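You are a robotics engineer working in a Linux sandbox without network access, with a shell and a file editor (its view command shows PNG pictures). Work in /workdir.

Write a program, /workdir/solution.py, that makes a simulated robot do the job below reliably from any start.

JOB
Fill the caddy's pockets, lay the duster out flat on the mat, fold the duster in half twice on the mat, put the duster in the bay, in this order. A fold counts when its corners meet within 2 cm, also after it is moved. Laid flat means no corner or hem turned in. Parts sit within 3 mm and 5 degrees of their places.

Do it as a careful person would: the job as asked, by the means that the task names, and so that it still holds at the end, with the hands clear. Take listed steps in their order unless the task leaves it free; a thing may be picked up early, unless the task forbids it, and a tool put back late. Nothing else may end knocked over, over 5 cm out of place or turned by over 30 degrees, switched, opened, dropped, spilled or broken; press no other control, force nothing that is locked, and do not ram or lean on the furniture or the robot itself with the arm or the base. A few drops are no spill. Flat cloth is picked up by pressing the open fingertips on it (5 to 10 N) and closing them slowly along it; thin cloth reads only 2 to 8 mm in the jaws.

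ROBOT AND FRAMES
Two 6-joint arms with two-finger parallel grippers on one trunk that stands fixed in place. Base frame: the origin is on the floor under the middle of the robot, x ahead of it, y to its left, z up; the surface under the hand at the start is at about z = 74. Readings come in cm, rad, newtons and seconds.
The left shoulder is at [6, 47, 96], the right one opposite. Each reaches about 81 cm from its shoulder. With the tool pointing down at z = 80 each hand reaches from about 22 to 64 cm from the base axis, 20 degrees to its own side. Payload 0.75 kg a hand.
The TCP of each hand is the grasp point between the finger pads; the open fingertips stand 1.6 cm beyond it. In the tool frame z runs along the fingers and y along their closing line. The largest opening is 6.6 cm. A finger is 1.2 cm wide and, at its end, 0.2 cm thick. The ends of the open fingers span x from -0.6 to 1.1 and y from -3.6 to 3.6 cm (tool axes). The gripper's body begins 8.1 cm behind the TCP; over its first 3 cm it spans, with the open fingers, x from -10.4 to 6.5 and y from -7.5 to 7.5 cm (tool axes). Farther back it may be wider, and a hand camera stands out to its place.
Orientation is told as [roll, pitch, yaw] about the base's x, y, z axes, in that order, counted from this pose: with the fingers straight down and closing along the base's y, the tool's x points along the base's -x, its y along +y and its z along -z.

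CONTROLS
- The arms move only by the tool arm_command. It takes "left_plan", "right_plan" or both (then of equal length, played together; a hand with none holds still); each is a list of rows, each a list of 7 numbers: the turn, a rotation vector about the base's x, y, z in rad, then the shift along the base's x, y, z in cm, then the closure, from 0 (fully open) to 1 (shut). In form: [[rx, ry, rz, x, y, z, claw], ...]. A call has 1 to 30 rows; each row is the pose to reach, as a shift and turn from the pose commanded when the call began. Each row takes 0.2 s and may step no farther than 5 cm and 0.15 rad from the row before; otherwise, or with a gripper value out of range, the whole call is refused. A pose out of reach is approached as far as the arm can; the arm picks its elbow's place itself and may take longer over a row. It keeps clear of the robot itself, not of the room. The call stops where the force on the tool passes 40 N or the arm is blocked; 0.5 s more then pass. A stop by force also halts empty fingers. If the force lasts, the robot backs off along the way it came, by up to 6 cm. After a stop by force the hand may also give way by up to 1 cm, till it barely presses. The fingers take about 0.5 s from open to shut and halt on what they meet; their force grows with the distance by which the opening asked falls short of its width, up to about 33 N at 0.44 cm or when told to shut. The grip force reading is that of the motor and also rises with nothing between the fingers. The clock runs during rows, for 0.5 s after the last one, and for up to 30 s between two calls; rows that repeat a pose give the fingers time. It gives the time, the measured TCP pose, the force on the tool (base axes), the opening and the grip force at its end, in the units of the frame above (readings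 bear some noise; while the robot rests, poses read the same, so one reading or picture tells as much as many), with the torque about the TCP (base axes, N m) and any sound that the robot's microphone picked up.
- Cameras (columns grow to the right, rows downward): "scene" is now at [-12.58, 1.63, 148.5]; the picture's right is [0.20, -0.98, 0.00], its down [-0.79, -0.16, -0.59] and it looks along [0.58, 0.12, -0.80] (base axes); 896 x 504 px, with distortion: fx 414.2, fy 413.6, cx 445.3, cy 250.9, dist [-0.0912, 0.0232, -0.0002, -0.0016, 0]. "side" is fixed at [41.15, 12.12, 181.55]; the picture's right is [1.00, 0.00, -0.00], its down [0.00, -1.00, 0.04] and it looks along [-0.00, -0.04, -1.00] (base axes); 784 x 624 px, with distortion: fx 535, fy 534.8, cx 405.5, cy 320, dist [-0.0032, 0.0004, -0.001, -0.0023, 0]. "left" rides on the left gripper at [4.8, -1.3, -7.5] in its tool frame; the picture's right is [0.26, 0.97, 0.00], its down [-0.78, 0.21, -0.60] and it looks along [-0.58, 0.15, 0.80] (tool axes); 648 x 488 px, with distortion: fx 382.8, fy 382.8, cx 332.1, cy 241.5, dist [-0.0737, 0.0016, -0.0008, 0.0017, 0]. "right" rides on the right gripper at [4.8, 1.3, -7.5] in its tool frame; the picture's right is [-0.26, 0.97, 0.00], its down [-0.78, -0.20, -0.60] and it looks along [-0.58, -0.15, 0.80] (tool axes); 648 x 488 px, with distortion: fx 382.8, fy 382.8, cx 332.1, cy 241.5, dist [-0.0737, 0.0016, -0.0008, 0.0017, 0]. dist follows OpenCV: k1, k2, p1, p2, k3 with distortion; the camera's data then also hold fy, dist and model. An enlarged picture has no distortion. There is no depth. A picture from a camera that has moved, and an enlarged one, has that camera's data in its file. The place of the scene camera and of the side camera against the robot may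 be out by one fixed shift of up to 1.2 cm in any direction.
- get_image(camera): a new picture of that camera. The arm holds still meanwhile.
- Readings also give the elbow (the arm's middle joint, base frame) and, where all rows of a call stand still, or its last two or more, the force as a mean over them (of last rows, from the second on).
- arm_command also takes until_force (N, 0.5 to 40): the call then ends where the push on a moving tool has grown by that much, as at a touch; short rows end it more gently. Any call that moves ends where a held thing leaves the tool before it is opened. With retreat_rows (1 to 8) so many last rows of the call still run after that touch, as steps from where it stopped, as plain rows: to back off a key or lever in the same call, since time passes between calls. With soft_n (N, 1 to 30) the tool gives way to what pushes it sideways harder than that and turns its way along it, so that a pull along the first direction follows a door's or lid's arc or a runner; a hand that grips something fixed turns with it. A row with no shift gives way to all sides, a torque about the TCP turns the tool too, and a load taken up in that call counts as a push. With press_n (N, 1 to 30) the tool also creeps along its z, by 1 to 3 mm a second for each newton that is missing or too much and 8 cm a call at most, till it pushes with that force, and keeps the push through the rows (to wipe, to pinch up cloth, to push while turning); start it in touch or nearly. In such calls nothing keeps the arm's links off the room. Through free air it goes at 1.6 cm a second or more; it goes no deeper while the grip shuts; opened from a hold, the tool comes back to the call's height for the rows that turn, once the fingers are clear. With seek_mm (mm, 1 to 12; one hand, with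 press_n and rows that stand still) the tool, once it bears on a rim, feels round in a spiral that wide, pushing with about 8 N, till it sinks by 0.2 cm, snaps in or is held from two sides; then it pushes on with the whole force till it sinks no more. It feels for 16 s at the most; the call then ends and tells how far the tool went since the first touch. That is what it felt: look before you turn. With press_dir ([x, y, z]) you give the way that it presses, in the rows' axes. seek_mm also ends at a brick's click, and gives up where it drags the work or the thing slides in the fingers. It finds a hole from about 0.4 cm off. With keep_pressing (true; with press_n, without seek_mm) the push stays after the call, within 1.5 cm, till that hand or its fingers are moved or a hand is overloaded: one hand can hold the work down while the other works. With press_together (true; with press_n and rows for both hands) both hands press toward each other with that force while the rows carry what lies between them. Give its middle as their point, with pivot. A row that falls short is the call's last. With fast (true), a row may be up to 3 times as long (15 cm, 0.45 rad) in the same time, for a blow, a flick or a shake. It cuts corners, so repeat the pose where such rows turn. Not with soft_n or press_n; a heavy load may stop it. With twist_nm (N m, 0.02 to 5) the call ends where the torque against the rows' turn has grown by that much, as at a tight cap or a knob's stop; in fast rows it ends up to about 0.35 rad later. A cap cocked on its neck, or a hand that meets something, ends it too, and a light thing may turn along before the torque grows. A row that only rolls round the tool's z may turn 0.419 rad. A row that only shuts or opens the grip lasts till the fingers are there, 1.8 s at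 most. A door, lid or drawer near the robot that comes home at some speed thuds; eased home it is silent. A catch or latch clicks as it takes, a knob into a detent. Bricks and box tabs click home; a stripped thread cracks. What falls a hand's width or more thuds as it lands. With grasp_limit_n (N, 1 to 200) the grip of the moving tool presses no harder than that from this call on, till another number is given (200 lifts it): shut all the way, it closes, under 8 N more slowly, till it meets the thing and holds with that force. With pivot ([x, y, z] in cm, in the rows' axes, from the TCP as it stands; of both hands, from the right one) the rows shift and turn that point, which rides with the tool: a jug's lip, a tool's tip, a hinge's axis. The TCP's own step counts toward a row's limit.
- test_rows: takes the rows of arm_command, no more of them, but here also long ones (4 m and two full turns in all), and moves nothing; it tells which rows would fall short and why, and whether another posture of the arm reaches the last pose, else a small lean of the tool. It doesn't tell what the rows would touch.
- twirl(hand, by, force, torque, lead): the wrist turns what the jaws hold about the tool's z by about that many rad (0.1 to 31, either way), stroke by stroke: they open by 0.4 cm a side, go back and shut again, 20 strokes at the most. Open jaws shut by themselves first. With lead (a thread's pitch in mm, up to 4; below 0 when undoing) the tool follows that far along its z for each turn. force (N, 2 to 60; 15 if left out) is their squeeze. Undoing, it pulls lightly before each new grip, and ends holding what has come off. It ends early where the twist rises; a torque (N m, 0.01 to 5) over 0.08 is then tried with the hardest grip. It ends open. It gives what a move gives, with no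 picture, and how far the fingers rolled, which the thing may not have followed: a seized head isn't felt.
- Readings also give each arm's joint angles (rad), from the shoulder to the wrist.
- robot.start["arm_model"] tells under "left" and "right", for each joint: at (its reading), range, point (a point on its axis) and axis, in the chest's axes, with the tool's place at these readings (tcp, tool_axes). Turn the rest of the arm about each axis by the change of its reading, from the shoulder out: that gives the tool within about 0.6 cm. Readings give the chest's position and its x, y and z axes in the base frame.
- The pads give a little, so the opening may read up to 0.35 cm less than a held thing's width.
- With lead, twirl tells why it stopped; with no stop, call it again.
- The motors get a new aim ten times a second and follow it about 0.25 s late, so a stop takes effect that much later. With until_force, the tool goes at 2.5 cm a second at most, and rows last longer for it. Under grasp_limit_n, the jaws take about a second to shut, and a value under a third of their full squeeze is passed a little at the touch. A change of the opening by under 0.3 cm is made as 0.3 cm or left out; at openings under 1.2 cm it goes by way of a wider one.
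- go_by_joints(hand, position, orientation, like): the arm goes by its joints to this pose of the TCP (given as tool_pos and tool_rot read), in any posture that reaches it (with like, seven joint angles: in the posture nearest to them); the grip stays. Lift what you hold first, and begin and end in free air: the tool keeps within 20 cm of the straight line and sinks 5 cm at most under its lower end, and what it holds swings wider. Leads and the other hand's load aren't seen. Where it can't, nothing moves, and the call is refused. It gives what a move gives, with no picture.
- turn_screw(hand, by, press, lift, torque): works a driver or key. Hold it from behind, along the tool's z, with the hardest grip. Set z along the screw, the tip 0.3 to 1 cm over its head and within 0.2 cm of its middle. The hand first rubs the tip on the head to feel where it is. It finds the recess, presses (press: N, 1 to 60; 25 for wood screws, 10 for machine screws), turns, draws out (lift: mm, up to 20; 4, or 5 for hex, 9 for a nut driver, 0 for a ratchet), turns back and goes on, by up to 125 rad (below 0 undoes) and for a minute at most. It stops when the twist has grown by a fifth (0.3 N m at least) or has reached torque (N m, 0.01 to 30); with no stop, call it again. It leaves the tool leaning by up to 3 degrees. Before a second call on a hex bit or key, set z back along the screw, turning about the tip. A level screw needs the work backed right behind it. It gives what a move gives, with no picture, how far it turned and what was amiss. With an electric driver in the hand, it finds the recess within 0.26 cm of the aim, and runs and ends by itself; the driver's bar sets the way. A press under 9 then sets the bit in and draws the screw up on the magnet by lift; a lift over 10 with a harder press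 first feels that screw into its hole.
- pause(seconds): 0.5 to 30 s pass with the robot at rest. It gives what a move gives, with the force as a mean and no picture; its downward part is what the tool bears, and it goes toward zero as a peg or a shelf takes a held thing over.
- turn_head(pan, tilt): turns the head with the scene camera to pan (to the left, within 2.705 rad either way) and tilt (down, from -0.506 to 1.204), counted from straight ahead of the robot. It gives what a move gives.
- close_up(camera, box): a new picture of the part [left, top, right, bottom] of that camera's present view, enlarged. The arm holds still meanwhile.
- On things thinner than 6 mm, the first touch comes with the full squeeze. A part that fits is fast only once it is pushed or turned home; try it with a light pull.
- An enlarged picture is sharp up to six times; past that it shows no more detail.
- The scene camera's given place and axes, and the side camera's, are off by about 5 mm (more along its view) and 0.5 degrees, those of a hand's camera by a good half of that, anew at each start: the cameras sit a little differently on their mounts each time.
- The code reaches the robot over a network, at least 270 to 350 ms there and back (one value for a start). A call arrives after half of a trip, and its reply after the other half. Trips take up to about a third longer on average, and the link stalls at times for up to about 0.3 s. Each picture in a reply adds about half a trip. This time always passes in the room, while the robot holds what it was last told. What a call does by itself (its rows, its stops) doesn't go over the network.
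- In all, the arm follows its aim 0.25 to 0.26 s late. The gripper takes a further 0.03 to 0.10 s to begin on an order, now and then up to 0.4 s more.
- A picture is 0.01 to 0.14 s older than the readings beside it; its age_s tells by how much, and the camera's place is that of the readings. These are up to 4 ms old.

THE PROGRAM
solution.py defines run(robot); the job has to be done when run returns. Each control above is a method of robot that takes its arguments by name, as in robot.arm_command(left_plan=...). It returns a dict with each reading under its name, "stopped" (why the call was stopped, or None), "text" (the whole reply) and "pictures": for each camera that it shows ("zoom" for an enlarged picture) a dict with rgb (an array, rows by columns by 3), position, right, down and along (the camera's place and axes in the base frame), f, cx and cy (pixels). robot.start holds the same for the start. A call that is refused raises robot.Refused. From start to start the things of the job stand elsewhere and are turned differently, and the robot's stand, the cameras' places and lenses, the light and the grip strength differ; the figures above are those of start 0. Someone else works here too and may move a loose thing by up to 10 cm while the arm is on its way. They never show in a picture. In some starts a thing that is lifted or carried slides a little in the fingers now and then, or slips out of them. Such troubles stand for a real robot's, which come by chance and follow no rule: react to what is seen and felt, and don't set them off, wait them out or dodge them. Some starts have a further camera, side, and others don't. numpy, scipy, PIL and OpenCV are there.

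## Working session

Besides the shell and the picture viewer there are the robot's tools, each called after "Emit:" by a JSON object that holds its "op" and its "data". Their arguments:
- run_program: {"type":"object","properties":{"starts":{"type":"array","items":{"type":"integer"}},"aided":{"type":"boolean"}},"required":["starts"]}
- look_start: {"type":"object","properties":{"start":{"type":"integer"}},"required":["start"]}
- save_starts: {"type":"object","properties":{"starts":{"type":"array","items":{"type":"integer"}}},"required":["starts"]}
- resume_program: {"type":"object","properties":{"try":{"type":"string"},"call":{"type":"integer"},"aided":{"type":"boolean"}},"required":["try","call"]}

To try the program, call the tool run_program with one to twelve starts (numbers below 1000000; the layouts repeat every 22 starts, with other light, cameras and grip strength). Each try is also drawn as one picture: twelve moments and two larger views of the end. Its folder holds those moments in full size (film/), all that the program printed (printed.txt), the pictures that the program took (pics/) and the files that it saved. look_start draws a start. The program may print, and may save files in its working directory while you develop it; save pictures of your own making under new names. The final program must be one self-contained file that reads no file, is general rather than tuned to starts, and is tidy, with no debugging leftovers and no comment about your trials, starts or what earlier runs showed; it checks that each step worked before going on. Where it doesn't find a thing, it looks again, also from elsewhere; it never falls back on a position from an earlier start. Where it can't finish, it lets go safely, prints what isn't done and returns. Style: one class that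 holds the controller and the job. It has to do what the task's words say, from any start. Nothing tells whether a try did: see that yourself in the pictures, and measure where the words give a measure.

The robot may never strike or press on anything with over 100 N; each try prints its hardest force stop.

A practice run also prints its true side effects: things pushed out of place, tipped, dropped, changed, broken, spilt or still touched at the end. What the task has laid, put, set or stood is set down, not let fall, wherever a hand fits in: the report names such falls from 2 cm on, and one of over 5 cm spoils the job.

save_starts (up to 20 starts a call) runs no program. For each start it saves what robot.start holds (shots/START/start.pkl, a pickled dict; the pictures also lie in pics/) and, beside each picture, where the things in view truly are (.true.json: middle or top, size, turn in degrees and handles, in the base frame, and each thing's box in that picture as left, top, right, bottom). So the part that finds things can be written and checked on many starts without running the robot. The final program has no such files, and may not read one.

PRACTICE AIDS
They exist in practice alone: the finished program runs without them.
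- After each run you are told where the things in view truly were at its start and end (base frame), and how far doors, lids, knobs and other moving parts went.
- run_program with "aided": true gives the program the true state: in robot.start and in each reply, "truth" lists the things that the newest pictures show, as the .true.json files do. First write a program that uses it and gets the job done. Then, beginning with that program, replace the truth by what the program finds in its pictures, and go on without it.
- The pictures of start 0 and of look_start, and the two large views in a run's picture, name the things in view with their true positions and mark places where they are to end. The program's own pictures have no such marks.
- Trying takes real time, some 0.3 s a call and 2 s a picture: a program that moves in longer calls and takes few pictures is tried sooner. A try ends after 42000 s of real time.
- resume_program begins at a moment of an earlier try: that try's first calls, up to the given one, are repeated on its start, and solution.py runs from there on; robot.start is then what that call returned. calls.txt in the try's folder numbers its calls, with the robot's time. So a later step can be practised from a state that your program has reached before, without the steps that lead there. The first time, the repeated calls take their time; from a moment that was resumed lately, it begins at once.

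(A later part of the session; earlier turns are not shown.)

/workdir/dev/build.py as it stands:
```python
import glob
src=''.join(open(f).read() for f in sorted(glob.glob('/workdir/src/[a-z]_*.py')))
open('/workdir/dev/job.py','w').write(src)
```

```bash
cd /workdir; ls; cat solution.py; wc -l src/*.py dev/job.py dev/u2.py
```

```text
cache
dev
pics
runs
shots
solution.py
src
start0
v
import sys; sys.path.insert(0,'/workdir/dev')
from u2 import *
run=guarded(U,stuck)
   398 src/a_geom.py
   209 src/b_cloth.py
   322 src/c_parts.py
   214 src/d_ctrl.py
   319 src/e_caddy.py
   658 src/f_duster.py
  2120 dev/job.py
    75 dev/u2.py
  4315 total
```

```bash
cd /workdir; python3 dev/build.py; cat dev/u2.py; cat src/f_duster.py
```

```text
from pa import *
import traceback
seen_strip=job.is_strip; job.is_strip=lambda sh: sh.ok
class U(P3):
    limit=4700; plan={}; far=None; pending=None; on_mat=0
    def time_spent(s): return 0. if time.time()-s.t0<s.limit else 1.
    def corners(s): return s.to_table(s.truth['duster']['own_corners'])
    def spread_of(s): C=s.corners(); return norm(C[:,None]-C[None]).max()
    def err1(s,tag):
        C=s.corners(); E=[C[b]-C[a] for a,b in zip(s.far,s.near)]; s.log[-1]['err']=(tag,s.far,s.near); s.dump(); s.note('ERR',tag,*E,'top %.1f'%(s.truth['duster']['top_z']-74)); return max(norm(e[:2]) for e in E)
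    def err4(s,tag):
        C=s.corners(); o=C[s.order[0]]; s.log[-1]['err']=(tag,s.far,s.near); s.log[-1]['order']=s.order; s.dump()
        s.note('ERR',tag,'max %.1f'%s.spread_of(),'top %.1f'%(s.truth['duster']['top_z']-74),*[(C[k]-o) for k in s.order[1:]])
    def pic(s,tag,c,h=0.):
        s.tag='probe '+tag; s.scene(np.vstack([box(c,15,0.),box(c,11,h+1)])); s.err4(tag); s.tag=None
    def mid(s): return (s.tip(L)+s.tip(R_))[:2]/2
    def call(s,c,**k):
        r=super().call(c,**k)
        if c=='go_by_joints' or 'out of reach' in r['text']: s.note('   REACH',c,[l for l in r['text'].split('\n') if 'reach' in l])
        return r
    def pinch(s,poses,*a,**k):
        ok=super().pinch(poses,*a,**k)
        if not ok: s.note('MISSED')
        return ok
    def open_further(s,d,passes): k=super().open_further(d,passes); s.note('PASS',k); return k
    def draw_onto_mat(s,sh): ok=super().draw_onto_mat(sh); s.note('PASS','draw' if ok else 'nodraw'); return ok
    def fold_lengthwise(s,poses):
        s.note('FOLD1'); C=s.corners(); o=np.argsort(-C[:,0]); s.far=sorted(o[:2],key=lambda k:-C[k,1]); s.near=sorted(o[2:],key=lambda k:-C[k,1])
        a,b=(1,0) if s.mat_hand()==L else (0,1); s.order=[s.far[a],s.near[a],s.near[b],s.far[b]]
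        super().fold_lengthwise(poses); s.pending='fold1'
    def see_shape(s):
        sh=super().see_shape(); tag,s.pending=s.pending,None
        if tag=='fold1':
            e=s.err1(tag); s.note('  strip %.1f'%e,sh and (seen_strip(sh),s.is_on_mat(sh)))
            if sh: sh.ok=e<2.7 and has_shape(sh,CLOTH/2,CLOTH,2.4)
        elif tag: s.err4(tag)
        if tag=='fold2': s.on_mat=s.spread_of(); s.note('  packet est %.1f'%s.corner_gap(sh),sh and s.is_on_mat(sh,1.5))
        return sh
    def is_neat(s,p,turns=0): return p is not None and s.spread_of()<3.6
    def swivel(s,*a): super().swivel(*a); s.pending='turned'
    def raise_ridge(s,sh): s.note('FOLD2',s.mat_hand(),sh.centre,'%.0f'%np.degrees(sh.yaw)); super().raise_ridge(sh); s.pending='ridge'
    def grip_across(s,sh):
        ok=super().grip_across(sh); s.note('  GRIP',ok,[s.opening(h) for h in SIDE]); s.pending='nogrip'
        if ok: s.pic('held',s.mid())
        return ok
    def hang_between(s,hold,c,z,**k):
        super().hang_between(hold,c,z,**k)
        if hold.width<14 and z<16: s.pic('hang',c,12.); s.note('   H',s.tip(R_)[2]-s.corners()[s.order,2],'width %.1f'%hold.width)
    def fold_across(s): super().fold_across(); s.pending='fold2'
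    def scoop(s,p):
        s.note('  before scoop est %.1f'%s.corner_gap(p,1)); ok=super().scoop(p); s.note('SCOOP',ok); s.pic('scoop',p.centre); s.pending='after scoop'; return ok
    def see_in_bay(s):
        s.tag='bay'; d=super().see_in_bay(); s.tag=None; s.err4('bay'); s.pending=None
        if d: s.note('  bay est %.1f'%s.corner_gap(d,1),d.sides,d.blunt,d.centre-s.bay_centre(),'%.0f'%np.degrees(d.yaw),'over %.1f'%(np.abs((d.outline-s.bay_centre())@s.caddy[1][:2,:2])-BAY_HALF).max())
        return d
    def cycle(s):
        for bad in range(3):
            try:
                for p in iter(s.fold_twice,None):
                    ok=s.stow(p) is not None; s.pic('end',s.bay_centre()); s.note('RESULT',ok,'mat %.1f bay %.1f'%(s.on_mat,s.spread_of()))
                break
            except Exception:
                traceback.print_exc(file=s.out); s.out.flush(); s.travel({h:[(None,None,4.)] for h in SIDE}); s.park(*SIDE)
        s.note('END')
def main(j):
    setup(j); ok=j.fill_caddy(); j.note('PARTS',ok)
    if ok: j.cycle()
def stuck(j):
    setup(j); h=L; p,R=np.array([63.9,11.6,102.4]),Rotation.from_euler('xyz',[.606,-.198,-1.784]).as_matrix()@DOWNWARD
    j.move(h,p+[-4,2,0],R); j.note(j.state['left_joint angles'])
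    j.move(h,p+[2,-1,0],R,rest=2); j.note('clipped',j.state['left_joint angles'],j.arms[h].crank); j.shift(h,np.array([-5.,3,0])); j.note('back',j.state['left_joint angles'])
    r=j.call('arm_command',left_plan=[[0,0,0,2.*k,-1.2*k,0,0] for k in range(1,7)]); j.note(r['text'][:200],j.state['left_joint angles']); j.aim[h]=j.reading(h)
    j.park(*SIDE); j.note('parked',j.state['left_joint angles'],j.pose(h)[0])
    j.move(h,p+[-4,2,0],R); r=j.call('go_by_joints',hand=h,position=j.home(h).tolist(),orientation=[0,0,0],like=j.posture[h]); j.note(r['text'][:300],j.state['left_joint angles'])
    j.aim[h]=j.reading(h); v=j.look_down(R_,j.mat.centre+[0,-46]); f=find_caddy(v,j.mat); j.note(f.quality,f.pose[0],j.locate_caddy() and j.caddy[0])

    # ------------------------------------------------------------ handling cloth

    ridge_bias = 0.3

    def tip(self, hand):
        place, axes = self.pose(hand)
        return place + tip_offset(axes)

    def is_clear(self, place, axes, gap):
        """Whether the gripper keeps off the table, the robot's deck and the back of the bench."""
        points = body(place, axes, gap)
        x, height = points[:, 0], points[:, 2] - TABLE
        base = min(norm(points[:, :2] - arm.shoulder[:2]).min() for arm in self.arms.values())
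        return not (np.any(height[16:] < 0.7) or np.any((x < 18.3) & (height < 9.5)) or base < 11.8
                    or np.any((x > self.mat.centre[0] + 22 + 0.3 * height) & (height < 28)))

    def stance(self, hand, spot, yaw, lean=0.0, gap=4.5, roll=0.0):
        """A pose with the fingertips at the spot, leaning as near to the given angle as can be."""
        blocks = [block for block in self.blocks() if block[2] > FLOOR]
        for tried in sorted(np.arange(-0.5, 0.78, 0.06), key=lambda angle: abs(angle - lean)):
            pose = tip_pose(spot, tool_axes(yaw, tried, roll))
            if reaches(self.arms[hand], *pose) and self.is_clear(*pose, gap) and clearance(body(*pose, gap), blocks) > 0.8:
                return pose
        return None

    def reaching(self, hand, spot, height, axes, ahead=(1.0, 0.0)):
        """A pose with the fingertips at the spot. As far as need be, they tip ahead or away from the shoulder."""
        spot = at_height(spot, height)
        out = unit((spot - self.arms[hand].shoulder)[:2])
        twist = wrap(heading(out) - heading(-across(axes[:2, 1])))
        for short, (tip, tilt, share) in product(np.arange(0, 30, 1.5), WAYS_TO_REACH):
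            tipped = turn(level(-tilt * across(out))) @ turn(level(-tip * across(ahead))) @ about_z(share * twist) @ axes
            pose = tip_pose(spot - level(short * out), tipped)
            if reaches(self.arms[hand], *pose) and self.is_clear(*pose, 0.0):
                return pose
        return self.goal(hand)

    def carry(self, paths, speed=14.0, **options):
        """Lead the fingertips through waypoints (spot, height, axes)."""
        return self.travel({hand: [self.reaching(hand, *point) for point in path] for hand, path in paths.items()},
                           speed=speed, **options)

    def lay_down(self, paths, speed=14.0):
        """Carry the fingertips down through waypoints, making up on the way for how high they really are."""
        for points in zip(*paths.values()):
            poses = {hand: self.reaching(hand, *point) for hand, point in zip(paths, points)}
            self.travel({hand: [(place + (self.goal(hand)[0] - self.pose(hand)[0]) * UP, axes)]
                         for hand, (place, axes) in poses.items()}, speed=speed)

    def correct(self, poses, deeper=0.0):
        """Add what the tools lack of these poses to their command."""
        paths = {}
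        for hand, (place, axes) in poses.items():
            now, goal = self.pose(hand), self.goal(hand)
            paths[hand] = [(goal[0] + place - now[0] - deeper * UP, axes @ now[1].T @ goal[1])]
        self.travel(paths, speed=6, rest=1)

    def come_down(self, poses, gap, clear=8.0):
        """Bring open fingers over these poses, and gently down into them."""
        paths = {}
        for hand, (place, axes) in poses.items():
            start = self.goal(hand)[0]
            paths[hand] = [(np.r_[start[:2], max(start[2], place[2] + clear)],), (place + clear * UP, axes, gap),
                           (place + 1.5 * UP,)]
        self.travel(paths, rest=1)
        self.correct(poses, -0.6)
        self.correct(poses)

    def gather(self, slides, stride=0.65, lead=0, **options):
        """Shut the fingers slowly along the cloth, while each hand slides as given, so many rows ahead of them."""
        paths = {}
        for hand, slide in slides.items():
            place, gap = self.goal(hand)[0], self.gap[hand]
            steps = [gap] * (4 if options else 1) + list(np.arange(gap - stride, 1.58, -stride)) + [1.3, 0.55, 0.0]
            paths[hand] = [(place + slide * (1 - later / gap), None, step)
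                           for step, later in zip(steps, steps[lead:] + [0.0] * lead)]
        if not self.travel(paths, **options):
            self.travel({hand: [(None, None, 0.0)] for hand in slides}, rest=2)

    def holds_cloth(self, hand):
        return self.opening(hand) > 0.08

    def holds_four_plies(self, hand):
        return 0.28 < self.opening(hand) < 0.66

    def take_up(self, hands):
        """Raise a pinch a little, and grip anew where the fingers have jammed short of full force."""
        low = {hand: self.pose(hand)[0] for hand in hands}
        self.travel({hand: [(self.goal(hand)[0] + 2.8 * UP,)] for hand in hands}, speed=8, rest=1)
        for hand in hands:
            self.aim[hand][0][2] = self.reading(hand)[0][2] + 0.7
        for _ in range(3):
            weak = [hand for hand in hands if self.holds_cloth(hand) and self.state[hand + "_grasp_force"] < 12]
            if not weak:
                break
            self.travel({hand: [(low[hand] + 0.3 * UP,), (), (None, None, 1.3), (None, None, 0.0), self.goal(hand)]
                         for hand in weak}, rest=1)

    def pinch(self, poses, gap=4.5, inward=None):
        """Press the open fingertips on the cloth and pinch it up. True if every hand has it.

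        Of two hands, each keeps its inner finger still, so that they don't pull against one another.
        A hand that comes up empty tries again, harder, and a little nearer to the inward point.
        """
        middle, empty = np.mean([place for place, _ in poses.values()], 0), dict(poses)
        for force in (4, 7, 9):
            self.come_down(empty, gap)
            self.gather({hand: level(axes[:, 1]) * (axes[:, 1] @ unit(level(middle - place))) * (gap / 2 - 0.1)
                         for hand, (place, axes) in empty.items()}, **pressing(force))
            self.take_up(empty)
            empty = {hand: (place if inward is None else place + level(unit(inward - place[:2])), axes)
                     for hand, (place, axes) in empty.items() if not self.holds_cloth(hand)}
            if not empty:
                break
        return all(map(self.holds_cloth, poses))

    def straddle(self, poses, gap=5.0, clear=6.0):
        """Shut the fingers on what stands up between them, without pressing on the cloth below."""
        self.come_down(poses, gap, clear)
        self.gather({hand: 0.0 for hand in poses})
        self.take_up(poses)

    def lift_off(self, *hands):
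        """Take hands that have been pressing straight up from where they have got to."""
        for hand in hands:
            self.aim[hand] = self.reading(hand)
        self.park(*hands)

    def draw_along(self, hand, spot, shift, floor=0.0):
        """Press the shut fingers on the cloth and draw it along as it lies. False if that is out of reach."""
        shoulder = self.arms[hand].shoulder[:2]
        farthest = max((spot, spot + shift), key=lambda point: norm(point - shoulder))
        pose = self.stance(hand, at_height(farthest, floor + 0.4), heading(farthest - shoulder), gap=0.0)
        if pose is None:
            return False
        self.come_down({hand: (pose[0] + level(spot - farthest), pose[1])}, 0.0, 5.0)
        self.travel({hand: [(), (), (), (self.goal(hand)[0] + level(shift + 0.4 * unit(shift)),)]},
                    speed=7, rest=1, **pressing(3))
        self.lift_off(hand)
        return True

    def swivel(self, start, end, angle):
        """Press the open fingers on folded cloth and turn it as it lies, while they go from start to end."""
        hand = min(SIDE, key=lambda hand: norm(np.array([start, end]) - self.arms[hand].shoulder[:2]).max())
        out = start - self.arms[hand].shoulder[:2]
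        nearer = np.clip(norm(out) - 55.8, 0, 3) * unit(out)
        start, end = start - nearer, end - about_z(angle)[:2, :2] @ nearer
        self.come_down({hand: tip_pose(at_height(start, 0.4), tool_axes(heading(out) - angle / 2))}, WIDE_GAP, 5.0)
        place, axes = self.goal(hand)
        path = [(place + level(part * (end - start)), about_z(part * angle) @ axes) for part in np.linspace(0.25, 1, 4)]
        self.travel({hand: [(), (), (), *path]}, speed=5, rest=1, **pressing(3))
        self.lift_off(hand)

    def quarter_turn(self, shape, way, centre):
        """Turn folded cloth by a quarter, to the left if the way is 1, and bring it to this centre. Its new shape."""
        angle = way * np.pi / 2 - shape.yaw
        for _ in range(5):
            step, yaw = np.clip(1.12 * angle, -1, 1), shape.yaw
            self.swivel(shape.centre, centre, step)
            shape = self.see_shape()
            if shape is None:
                break
            angle -= 0.7 * step + wrap(shape.yaw - yaw - 0.7 * step, np.pi / 2)
            if abs(angle) < 0.2 and norm(shape.centre - centre) < 2.2:
                return shape
        return None

    def smooth_out(self, sweeps, further=0.0):
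        """Set pinches down and open the fingers along the cloth, so that it lies flat again."""
        self.correct({hand: (self.pose(hand)[0] + (TABLE + 0.15 - self.tip(hand)[2]) * UP, self.pose(hand)[1])
                      for hand in sweeps}, 0.3)
        self.travel({hand: [(self.goal(hand)[0] + level(sweep), None, 4.5)] for hand, sweep in sweeps.items()}, rows=4, rest=1)
        if further:
            self.travel({hand: [(self.goal(hand)[0] + [0, further * SIDE[hand], 0],)] for hand in sweeps}, speed=6, rest=1)
        self.park(*sweeps)

    def put_back(self, *hands):
        self.smooth_out({hand: np.zeros(2) for hand in hands})

    def let_go(self, hands, sweep):
        """Open the fingers and draw them out of a crease, tipping it over."""
        paths = {}
        for hand in hands:
< truncated lines 260-448 >
...r: norm(shape.corners[corner] - shape.corners[corner - 2]))
        spot = shape.corners[short] + 2.8 * bisector(shape, short)
        shift = (lack + 0.3) * unit(shape.corners[short] - shape.corners[other])
        return self.draw_along(LEFT if spot[1] > 0 else RIGHT, spot, shift)

    def open_further(self, duster, passes):
        """One pass toward a flat duster, chosen by how it lies and by the passes before it. Its kind.

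        A corner or hem that is tucked under stays so until the duster has been turned over.
        """
        shape, kinds = duster.shape, [kind for kind, _ in passes]
        corner = standing_corner(duster, shape)
        if corner is not None and "bend" not in kinds[-1:] and self.bend_back(shape, corner):
            return "bend"
        if "tug" not in kinds[-2:] and self.tug(shape):
            return "tug"
        circling = len(kinds) >= 9 and "rough" not in kinds[-9:]
        hold = None if circling or self.laid is None else self.hem_pinches(duster, shape)
        if hold:
            trailing = cdist(shape.corners, np.linspace(*self.laid, 20)).min(1) > 15
            spreads = [kind for kind in kinds if kind not in ("bend", "tug")]
            tucked = np.any(shape.blunt[trailing] > 1.15) and spreads[-1:] != ["turn"]
            turning = tucked or spreads[-2:] == ["hem", "hem"]
            self.spread(duster, hold, 1 if turning else -1, not turning)
            return "turn" if turning else "hem"
        areas = [area for _, area in passes[-3:]]
        stuck = len(areas) == 3 and duster.area < min(areas[0] + 20, 0.7 * CLOTH ** 2) and "trail" not in kinds[-3:]
        tips = outline_tips(duster, self.laid)
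        hold = None if stuck or self.laid is None else self.best_pair(duster, tips, 0.1 * min(kinds[-3:].count("rough"), 2))
        if hold:
            self.spread(duster, hold, hold.way, False)
            return "rough"
        single = self.best_single(duster, tips)
        if single:
            self.trail(duster, *single)
        return "trail"

    def draw_onto_mat(self, shape):
        """Draw the flat duster to its place by a spot near its leading hem, chosen so that it ends square."""
        rim = square([0, 0], CLOTH / 2 - 2.3)
        options = []
        for home in np.linspace(rim, np.roll(rim, -1, 0), 6, endpoint=False).reshape(-1, 2):
            arm = about_z(shape.yaw)[:2, :2] @ home
            shift = self.work_centre() + home - shape.centre - arm
            yaw = shape.yaw + across(arm) @ shift / (arm @ arm + 125 + norm(shift) * norm(arm) / 2)
            options.append((10 * abs(yaw) - 3 * unit(arm) @ unit(shift), shape.centre + arm, shift))
        return any(self.draw_along(LEFT if spot[1] + shift[1] / 2 > 0 else RIGHT, spot, shift)
                   for _, spot, shift in sorted(options, key=itemgetter(0))[:6])

    def lay_flat(self):
        """Open the duster pass by pass till it lies flat on the mat. The pinches for its first fold, or None."""
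        passes, draws = [], 0
        while self.time_spent() < 1:
            duster = self.see_duster()
            if duster is None:
                return None
            if is_flat(duster.shape):
                poses = self.first_fold_pinches(duster.shape)
                if poses:
                    return poses
                draws += 1
                if draws % 4 and self.draw_onto_mat(duster.shape):
                    continue
            passes.append((self.open_further(duster, passes), duster.area))
        return None

    def time_spent(self):
        return (time.monotonic() - self.began) / TIME_LIMIT

    # ------------------------------------------------------------ folding

    def is_on_mat(self, shape, over=0.5):
        return bool(np.abs((shape.corners - self.mat.centre) @ about_z(self.mat.yaw)[:2, :2]).max() < MAT_HALF + over)

    def first_fold_pinches(self, shape):
        """Pinches at both ends of the flat duster's middle line, or None if it doesn't lie right."""
        if not self.is_on_mat(shape) or abs(shape.yaw) > 0.35:
            return None
        ends, yaws, ahead = middle_line(shape)
        poses = {hand: self.stance(hand, at_height(ends[hand] + 2.2 * toward(yaws[hand]) + 0.55 * ahead, 0.3),
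                                   yaws[hand], 0.3) for hand in SIDE}
        return poses if all(poses.values()) else None

    def lay_folded(self, hold, end, path):
        """Draw the hanging halves toward the robot and down, through (distance from the end, height, roll)."""
        for back, height, roll in path:
            self.lay_down(self.apart(hold, [(end + [back, 0], height)], roll), 10)
        self.let_go(SIDE, np.array([-3.5, 0]))
        self.laid = [end + [0, side * hold.width / 2] for side in (1, -1)]

    def fold_lengthwise(self, poses):
        """Hang the duster from its middle line and lay it down with the crease toward the robot."""
        if not self.pinch(poses):
            self.put_back(*SIDE)
            return
        hold, end = Bag(facing=True), np.array([max(self.mat.centre[0] - 14, 34.0), self.work_centre()[1]])
        self.hang_between(hold, end + [19, 0], 15.5, speed=10, rest=3)
        self.lay_folded(hold, end, ((14, 11.5, 0), (8, 9.5, 0), (1.5, 4.5, 0), (0, 3.2, 0), (0, 1.0, 0)))

    def mat_hand(self):
        return LEFT if self.mat.centre[1] > 0 else RIGHT

    def strip_centre(self):
        """The place on the mat for the strip lying along x: as near between the arms as a hand can turn it."""
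        hand, x = self.mat_hand(), max(self.mat.centre[0] - 2.4, 41.0)
        shoulder = self.arms[hand].shoulder
        nearest = abs(shoulder[1]) - np.sqrt(56.5 ** 2 - (x - shoulder[0]) ** 2)
        return np.array([x, SIDE[hand] * max(abs(self.mat.centre[1]) - 9.5, nearest)])

    def raise_ridge(self, strip):
        """Push the strip's halves toward each other near its open side, so that both layers arch up between."""
        ends, yaws, ahead = middle_line(strip)
        other = RIGHT if self.mat_hand() == LEFT else LEFT
        middle, out = ends[other] + 3.5 * toward(yaws[other]), {self.mat_hand(): ahead, other: -ahead}
        poses = {hand: self.stance(hand, at_height(middle + 4.8 * out[hand], 0.4), heading(ahead), gap=0.0,
                                   roll=-0.72 * SIDE[hand]) for hand in SIDE}
        if not all(poses.values()):
            return
        self.come_down(poses, 0.0, 6.0)
        self.travel({hand: [(), (), (), (self.goal(hand)[0] - level(1.5 * out[hand]),)] for hand in SIDE},
                    speed=3, rest=2, **pressing(3))
        self.aim = {hand: self.reading(hand) for hand in SIDE}
        self.travel({hand: [(self.goal(hand)[0] + np.r_[0.3 * out[hand], 1.5],),
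                            (self.goal(hand)[0] + np.r_[2 * out[hand] + 5 * SIDE[hand] * across(ahead), 7],)]
                     for hand in SIDE}, speed=12)
        self.park(*SIDE)

    def grip_across(self, strip):
        """Take the strip, which lies along x, by the ridge across it. True if both hands have both its layers."""
        ends, yaws, ahead = middle_line(strip)
        insets = {hand: 1.9 if hand == self.mat_hand() else 2.2 for hand in SIDE}
        poses = {hand: tip_pose(at_height(ends[hand] + insets[hand] * toward(yaws[hand]) + self.ridge_bias * ahead, 0.4),
                                tool_axes(yaws[hand], 0.75)) for hand in SIDE}
        self.come_down(poses, 6.0, 6.0)
        for gaps in ((6, 6, 6, 6, 5.5, 5, 4.5, 4), (4, 3.5, 3, 2.5), (2.5, 2, 1.6, 1.3), (1.3, 0.55, 0, 0)):
            self.travel({hand: [(None, None, gap) for gap in gaps] for hand in SIDE}, rest=1, **pressing(8))
            for hand in SIDE:
                self.aim[hand][0][2] = self.reading(hand)[0][2]
        self.take_up(poses)
        if all(map(self.holds_four_plies, SIDE)):
            return True
        self.correct({hand: (self.pose(hand)[0] + (TABLE + 0.3 - self.tip(hand)[2]) * UP, poses[hand][1])
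                      for hand in SIDE})
        self.travel({hand: [(None, None, gap) for gap in (0, 0, 0, *np.linspace(1.5, WIDE_GAP, 7))] for hand in SIDE},
                    rest=1, **pressing(6))
        self.lift_off(*SIDE)
        return False

    def fold_across(self):
        """Hang the strip from its middle line and lay it down with the new crease toward the robot."""
        hold, y = Bag(facing=True), self.mat.centre[1]
        end = np.array([max(self.mat.centre[0] - 14.5, 34.0), np.clip(0, y - 8.5, y + 8.5)])
        self.hang_between(hold, end + [20, 0], 15.5, speed=10, rest=3)
        self.lay_folded(hold, end, ((19, 10.0, 0.2), (11, 7.9, 0.3), (3.5, 1.5, 0.16), (0, 1.2, 0.08)))

    def see_shape(self):
        duster = self.see_duster()
        return duster and duster.shape

    def fold_strip(self, strip):
        """Turn the strip so that both hands reach across it, and fold it in half. False if it couldn't be gripped."""
        shape = self.quarter_turn(strip, -SIDE[self.mat_hand()], self.strip_centre())
        for _ in range(3):
            if not (shape and has_shape(shape, CLOTH - 1, CLOTH / 2, 3.5)):
                break
            self.raise_ridge(shape)
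            shape = self.see_shape()
            if shape and self.grip_across(shape):
                self.fold_across()
                return True
            shape = self.see_shape()
        return False

    def corner_gap(self, packet, turns=0):
        """About how far the corners of the packet lie apart, after it has been turned left by so many quarters."""
        return corner_gap(packet, (turns - (self.mat_hand() == LEFT)) % 4, 1 + turns)

    def is_neat(self, packet, turns=0):
        """Whether the packet's corners meet. As time runs short, a worse packet is better than none."""
        return self.corner_gap(packet, turns) < CORNER_GAP + 8 * max(self.time_spent() - 0.7, 0)

    def fold_twice(self):
        """Lay the duster flat and fold it, beginning anew where a fold goes wrong. The packet's shape, or None."""
        for poses in iter(self.lay_flat, None):
            self.fold_lengthwise(poses)
            strip = self.see_shape()
            if strip and is_strip(strip) and self.is_on_mat(strip) and self.fold_strip(strip):
                packet = self.see_shape()
                if self.is_neat(packet) and self.is_on_mat(packet, 1.5):
                    return packet
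        return None

    # ------------------------------------------------------------ stowing

    def bay_centre(self):
        return placed(self.caddy, [BAY_MIDDLE, 0, 0])[:2]

    def scoop(self, packet):
        """Grip the packet at its last crease: one finger pins it while the other slides in. True with all layers."""
        gap, inward = 4.1, across(toward(packet.yaw))
        pose = self.stance(RIGHT, at_height(packet.corners[2:].mean(0) + 0.75 * inward, 0.4), packet.yaw, gap=gap, roll=0.05)
        if pose is None:
            return False
        self.come_down({RIGHT: pose}, gap, 5.0)
        self.gather({RIGHT: level(gap / 2 * inward)}, 0.5, 1, **pressing(3))
        self.take_up([RIGHT])
        if self.opening(RIGHT) < 0.28:
            self.lay_down({RIGHT: [(self.tip(RIGHT), 1.2, pose[1])]}, 6)
            self.let_go([RIGHT], -2.0 * inward)
            return False
        return True

    def lay_in_bay(self, packet):
        """Lead the packet low over the bench, so that its layers keep together, and into the bay."""
        yaw, start = heading(self.caddy[1][:, 0]), self.tip(RIGHT)[:2]
        end, back = self.bay_centre() + about_z(yaw)[:2, :2] @ [0.6, -5.7], across(toward(yaw))
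        self.carry({RIGHT: [(start + [0.2 * (end[0] - start[0]), -3], 4.0, tool_axes(packet.yaw, 0.0, 0.3), back),
                            ([end[0], max(start[1] - 14, end[1] + 25)], 6.0, tool_axes(yaw, 0.0, 0.6), back)]}, speed=10)
        self.lay_down({RIGHT: [(end + before * back, height, tool_axes(yaw, 0.0, 0.6), back)
                               for before, height in ((20, 7.0), (8, 7.0), (2.5, 4.6), (0, 1.7))]}, 9)
        self.let_go([RIGHT], -2.0 * back)

    def see_in_bay(self):
        """The shape of the duster in the bay as the hand's camera shows it, or None."""
        bay, yaw = self.bay_centre(), heading(self.caddy[1][:, 0])
        view = self.look_down(RIGHT, bay)
        duster = view and find_duster(view, square(bay + toward(yaw), BAY_HALF + 2, yaw), FLOOR + 0.4)
        return duster and duster.shape

    def settle_in_bay(self):
        """The packet's shape if it lies within the bay, else None. One that touches a wall is drawn off it first."""
        for over in (-0.2, 0.2, 0.5):
            packet = self.see_in_bay()
            if self.corner_gap(packet, 1) == np.inf:
                break
            if (np.abs((packet.outline - self.bay_centre()) @ self.caddy[1][:2, :2]) - BAY_HALF).max() < over:
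                return packet
            self.draw_along(RIGHT, packet.centre, self.bay_centre() - packet.centre, FLOOR)
        return None

    def stow(self, packet):
        """Turn the packet's last crease toward the caddy and put it in the bay. Its shape there, or None."""
        packet = self.quarter_turn(packet, 1, np.minimum(self.strip_centre(), [44.0, 6.5]))
        for _ in range(4):
            if self.corner_gap(packet, 1) > 2 * CORNER_GAP and not self.is_neat(packet, 1):
                break
            if self.locate_caddy() and self.scoop(packet):
                self.lay_in_bay(packet)
                return self.settle_in_bay()
            packet = self.see_shape()
        return None

    # ------------------------------------------------------------ the whole job

    def prepare(self):
        """Level the scene camera and calibrate both arms on the mat."""
        self.park(LEFT, RIGHT)
        if not self.find_table():
            return False
        for hand in (RIGHT, LEFT):
            calibrated = self.calibrate(hand)
            self.park(hand)
            if not calibrated:
                return False
        return True

    def work(self):
        """Do the steps in their order. What is left undone, or None."""
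        if not self.prepare():
            return "all of the job, as the mat wasn't seen well enough"
        if not self.fill_caddy():
            missing = ", ".join(part.name for part in PARTS if self.caddy is None or not self.is_seated(part))
            return f"filling the pockets ({missing}), and all the steps with the duster"
        for packet in iter(self.fold_twice, None):
            packet = self.stow(packet)
            if self.is_neat(packet, 1):
                gap = self.corner_gap(packet, 1)
                return f"a neat fold, as the corners seem to lie {gap:.1f} cm apart" if gap > CORNER_GAP else None
        return "laying the duster flat, folding it twice and putting it in the bay"


def run(robot):
    job = CaddyJob(robot)
    undone_steps = job.work()
    job.park(LEFT, RIGHT)
    print(f"Not done: {undone_steps}." if undone_steps else "The job is done.")
```

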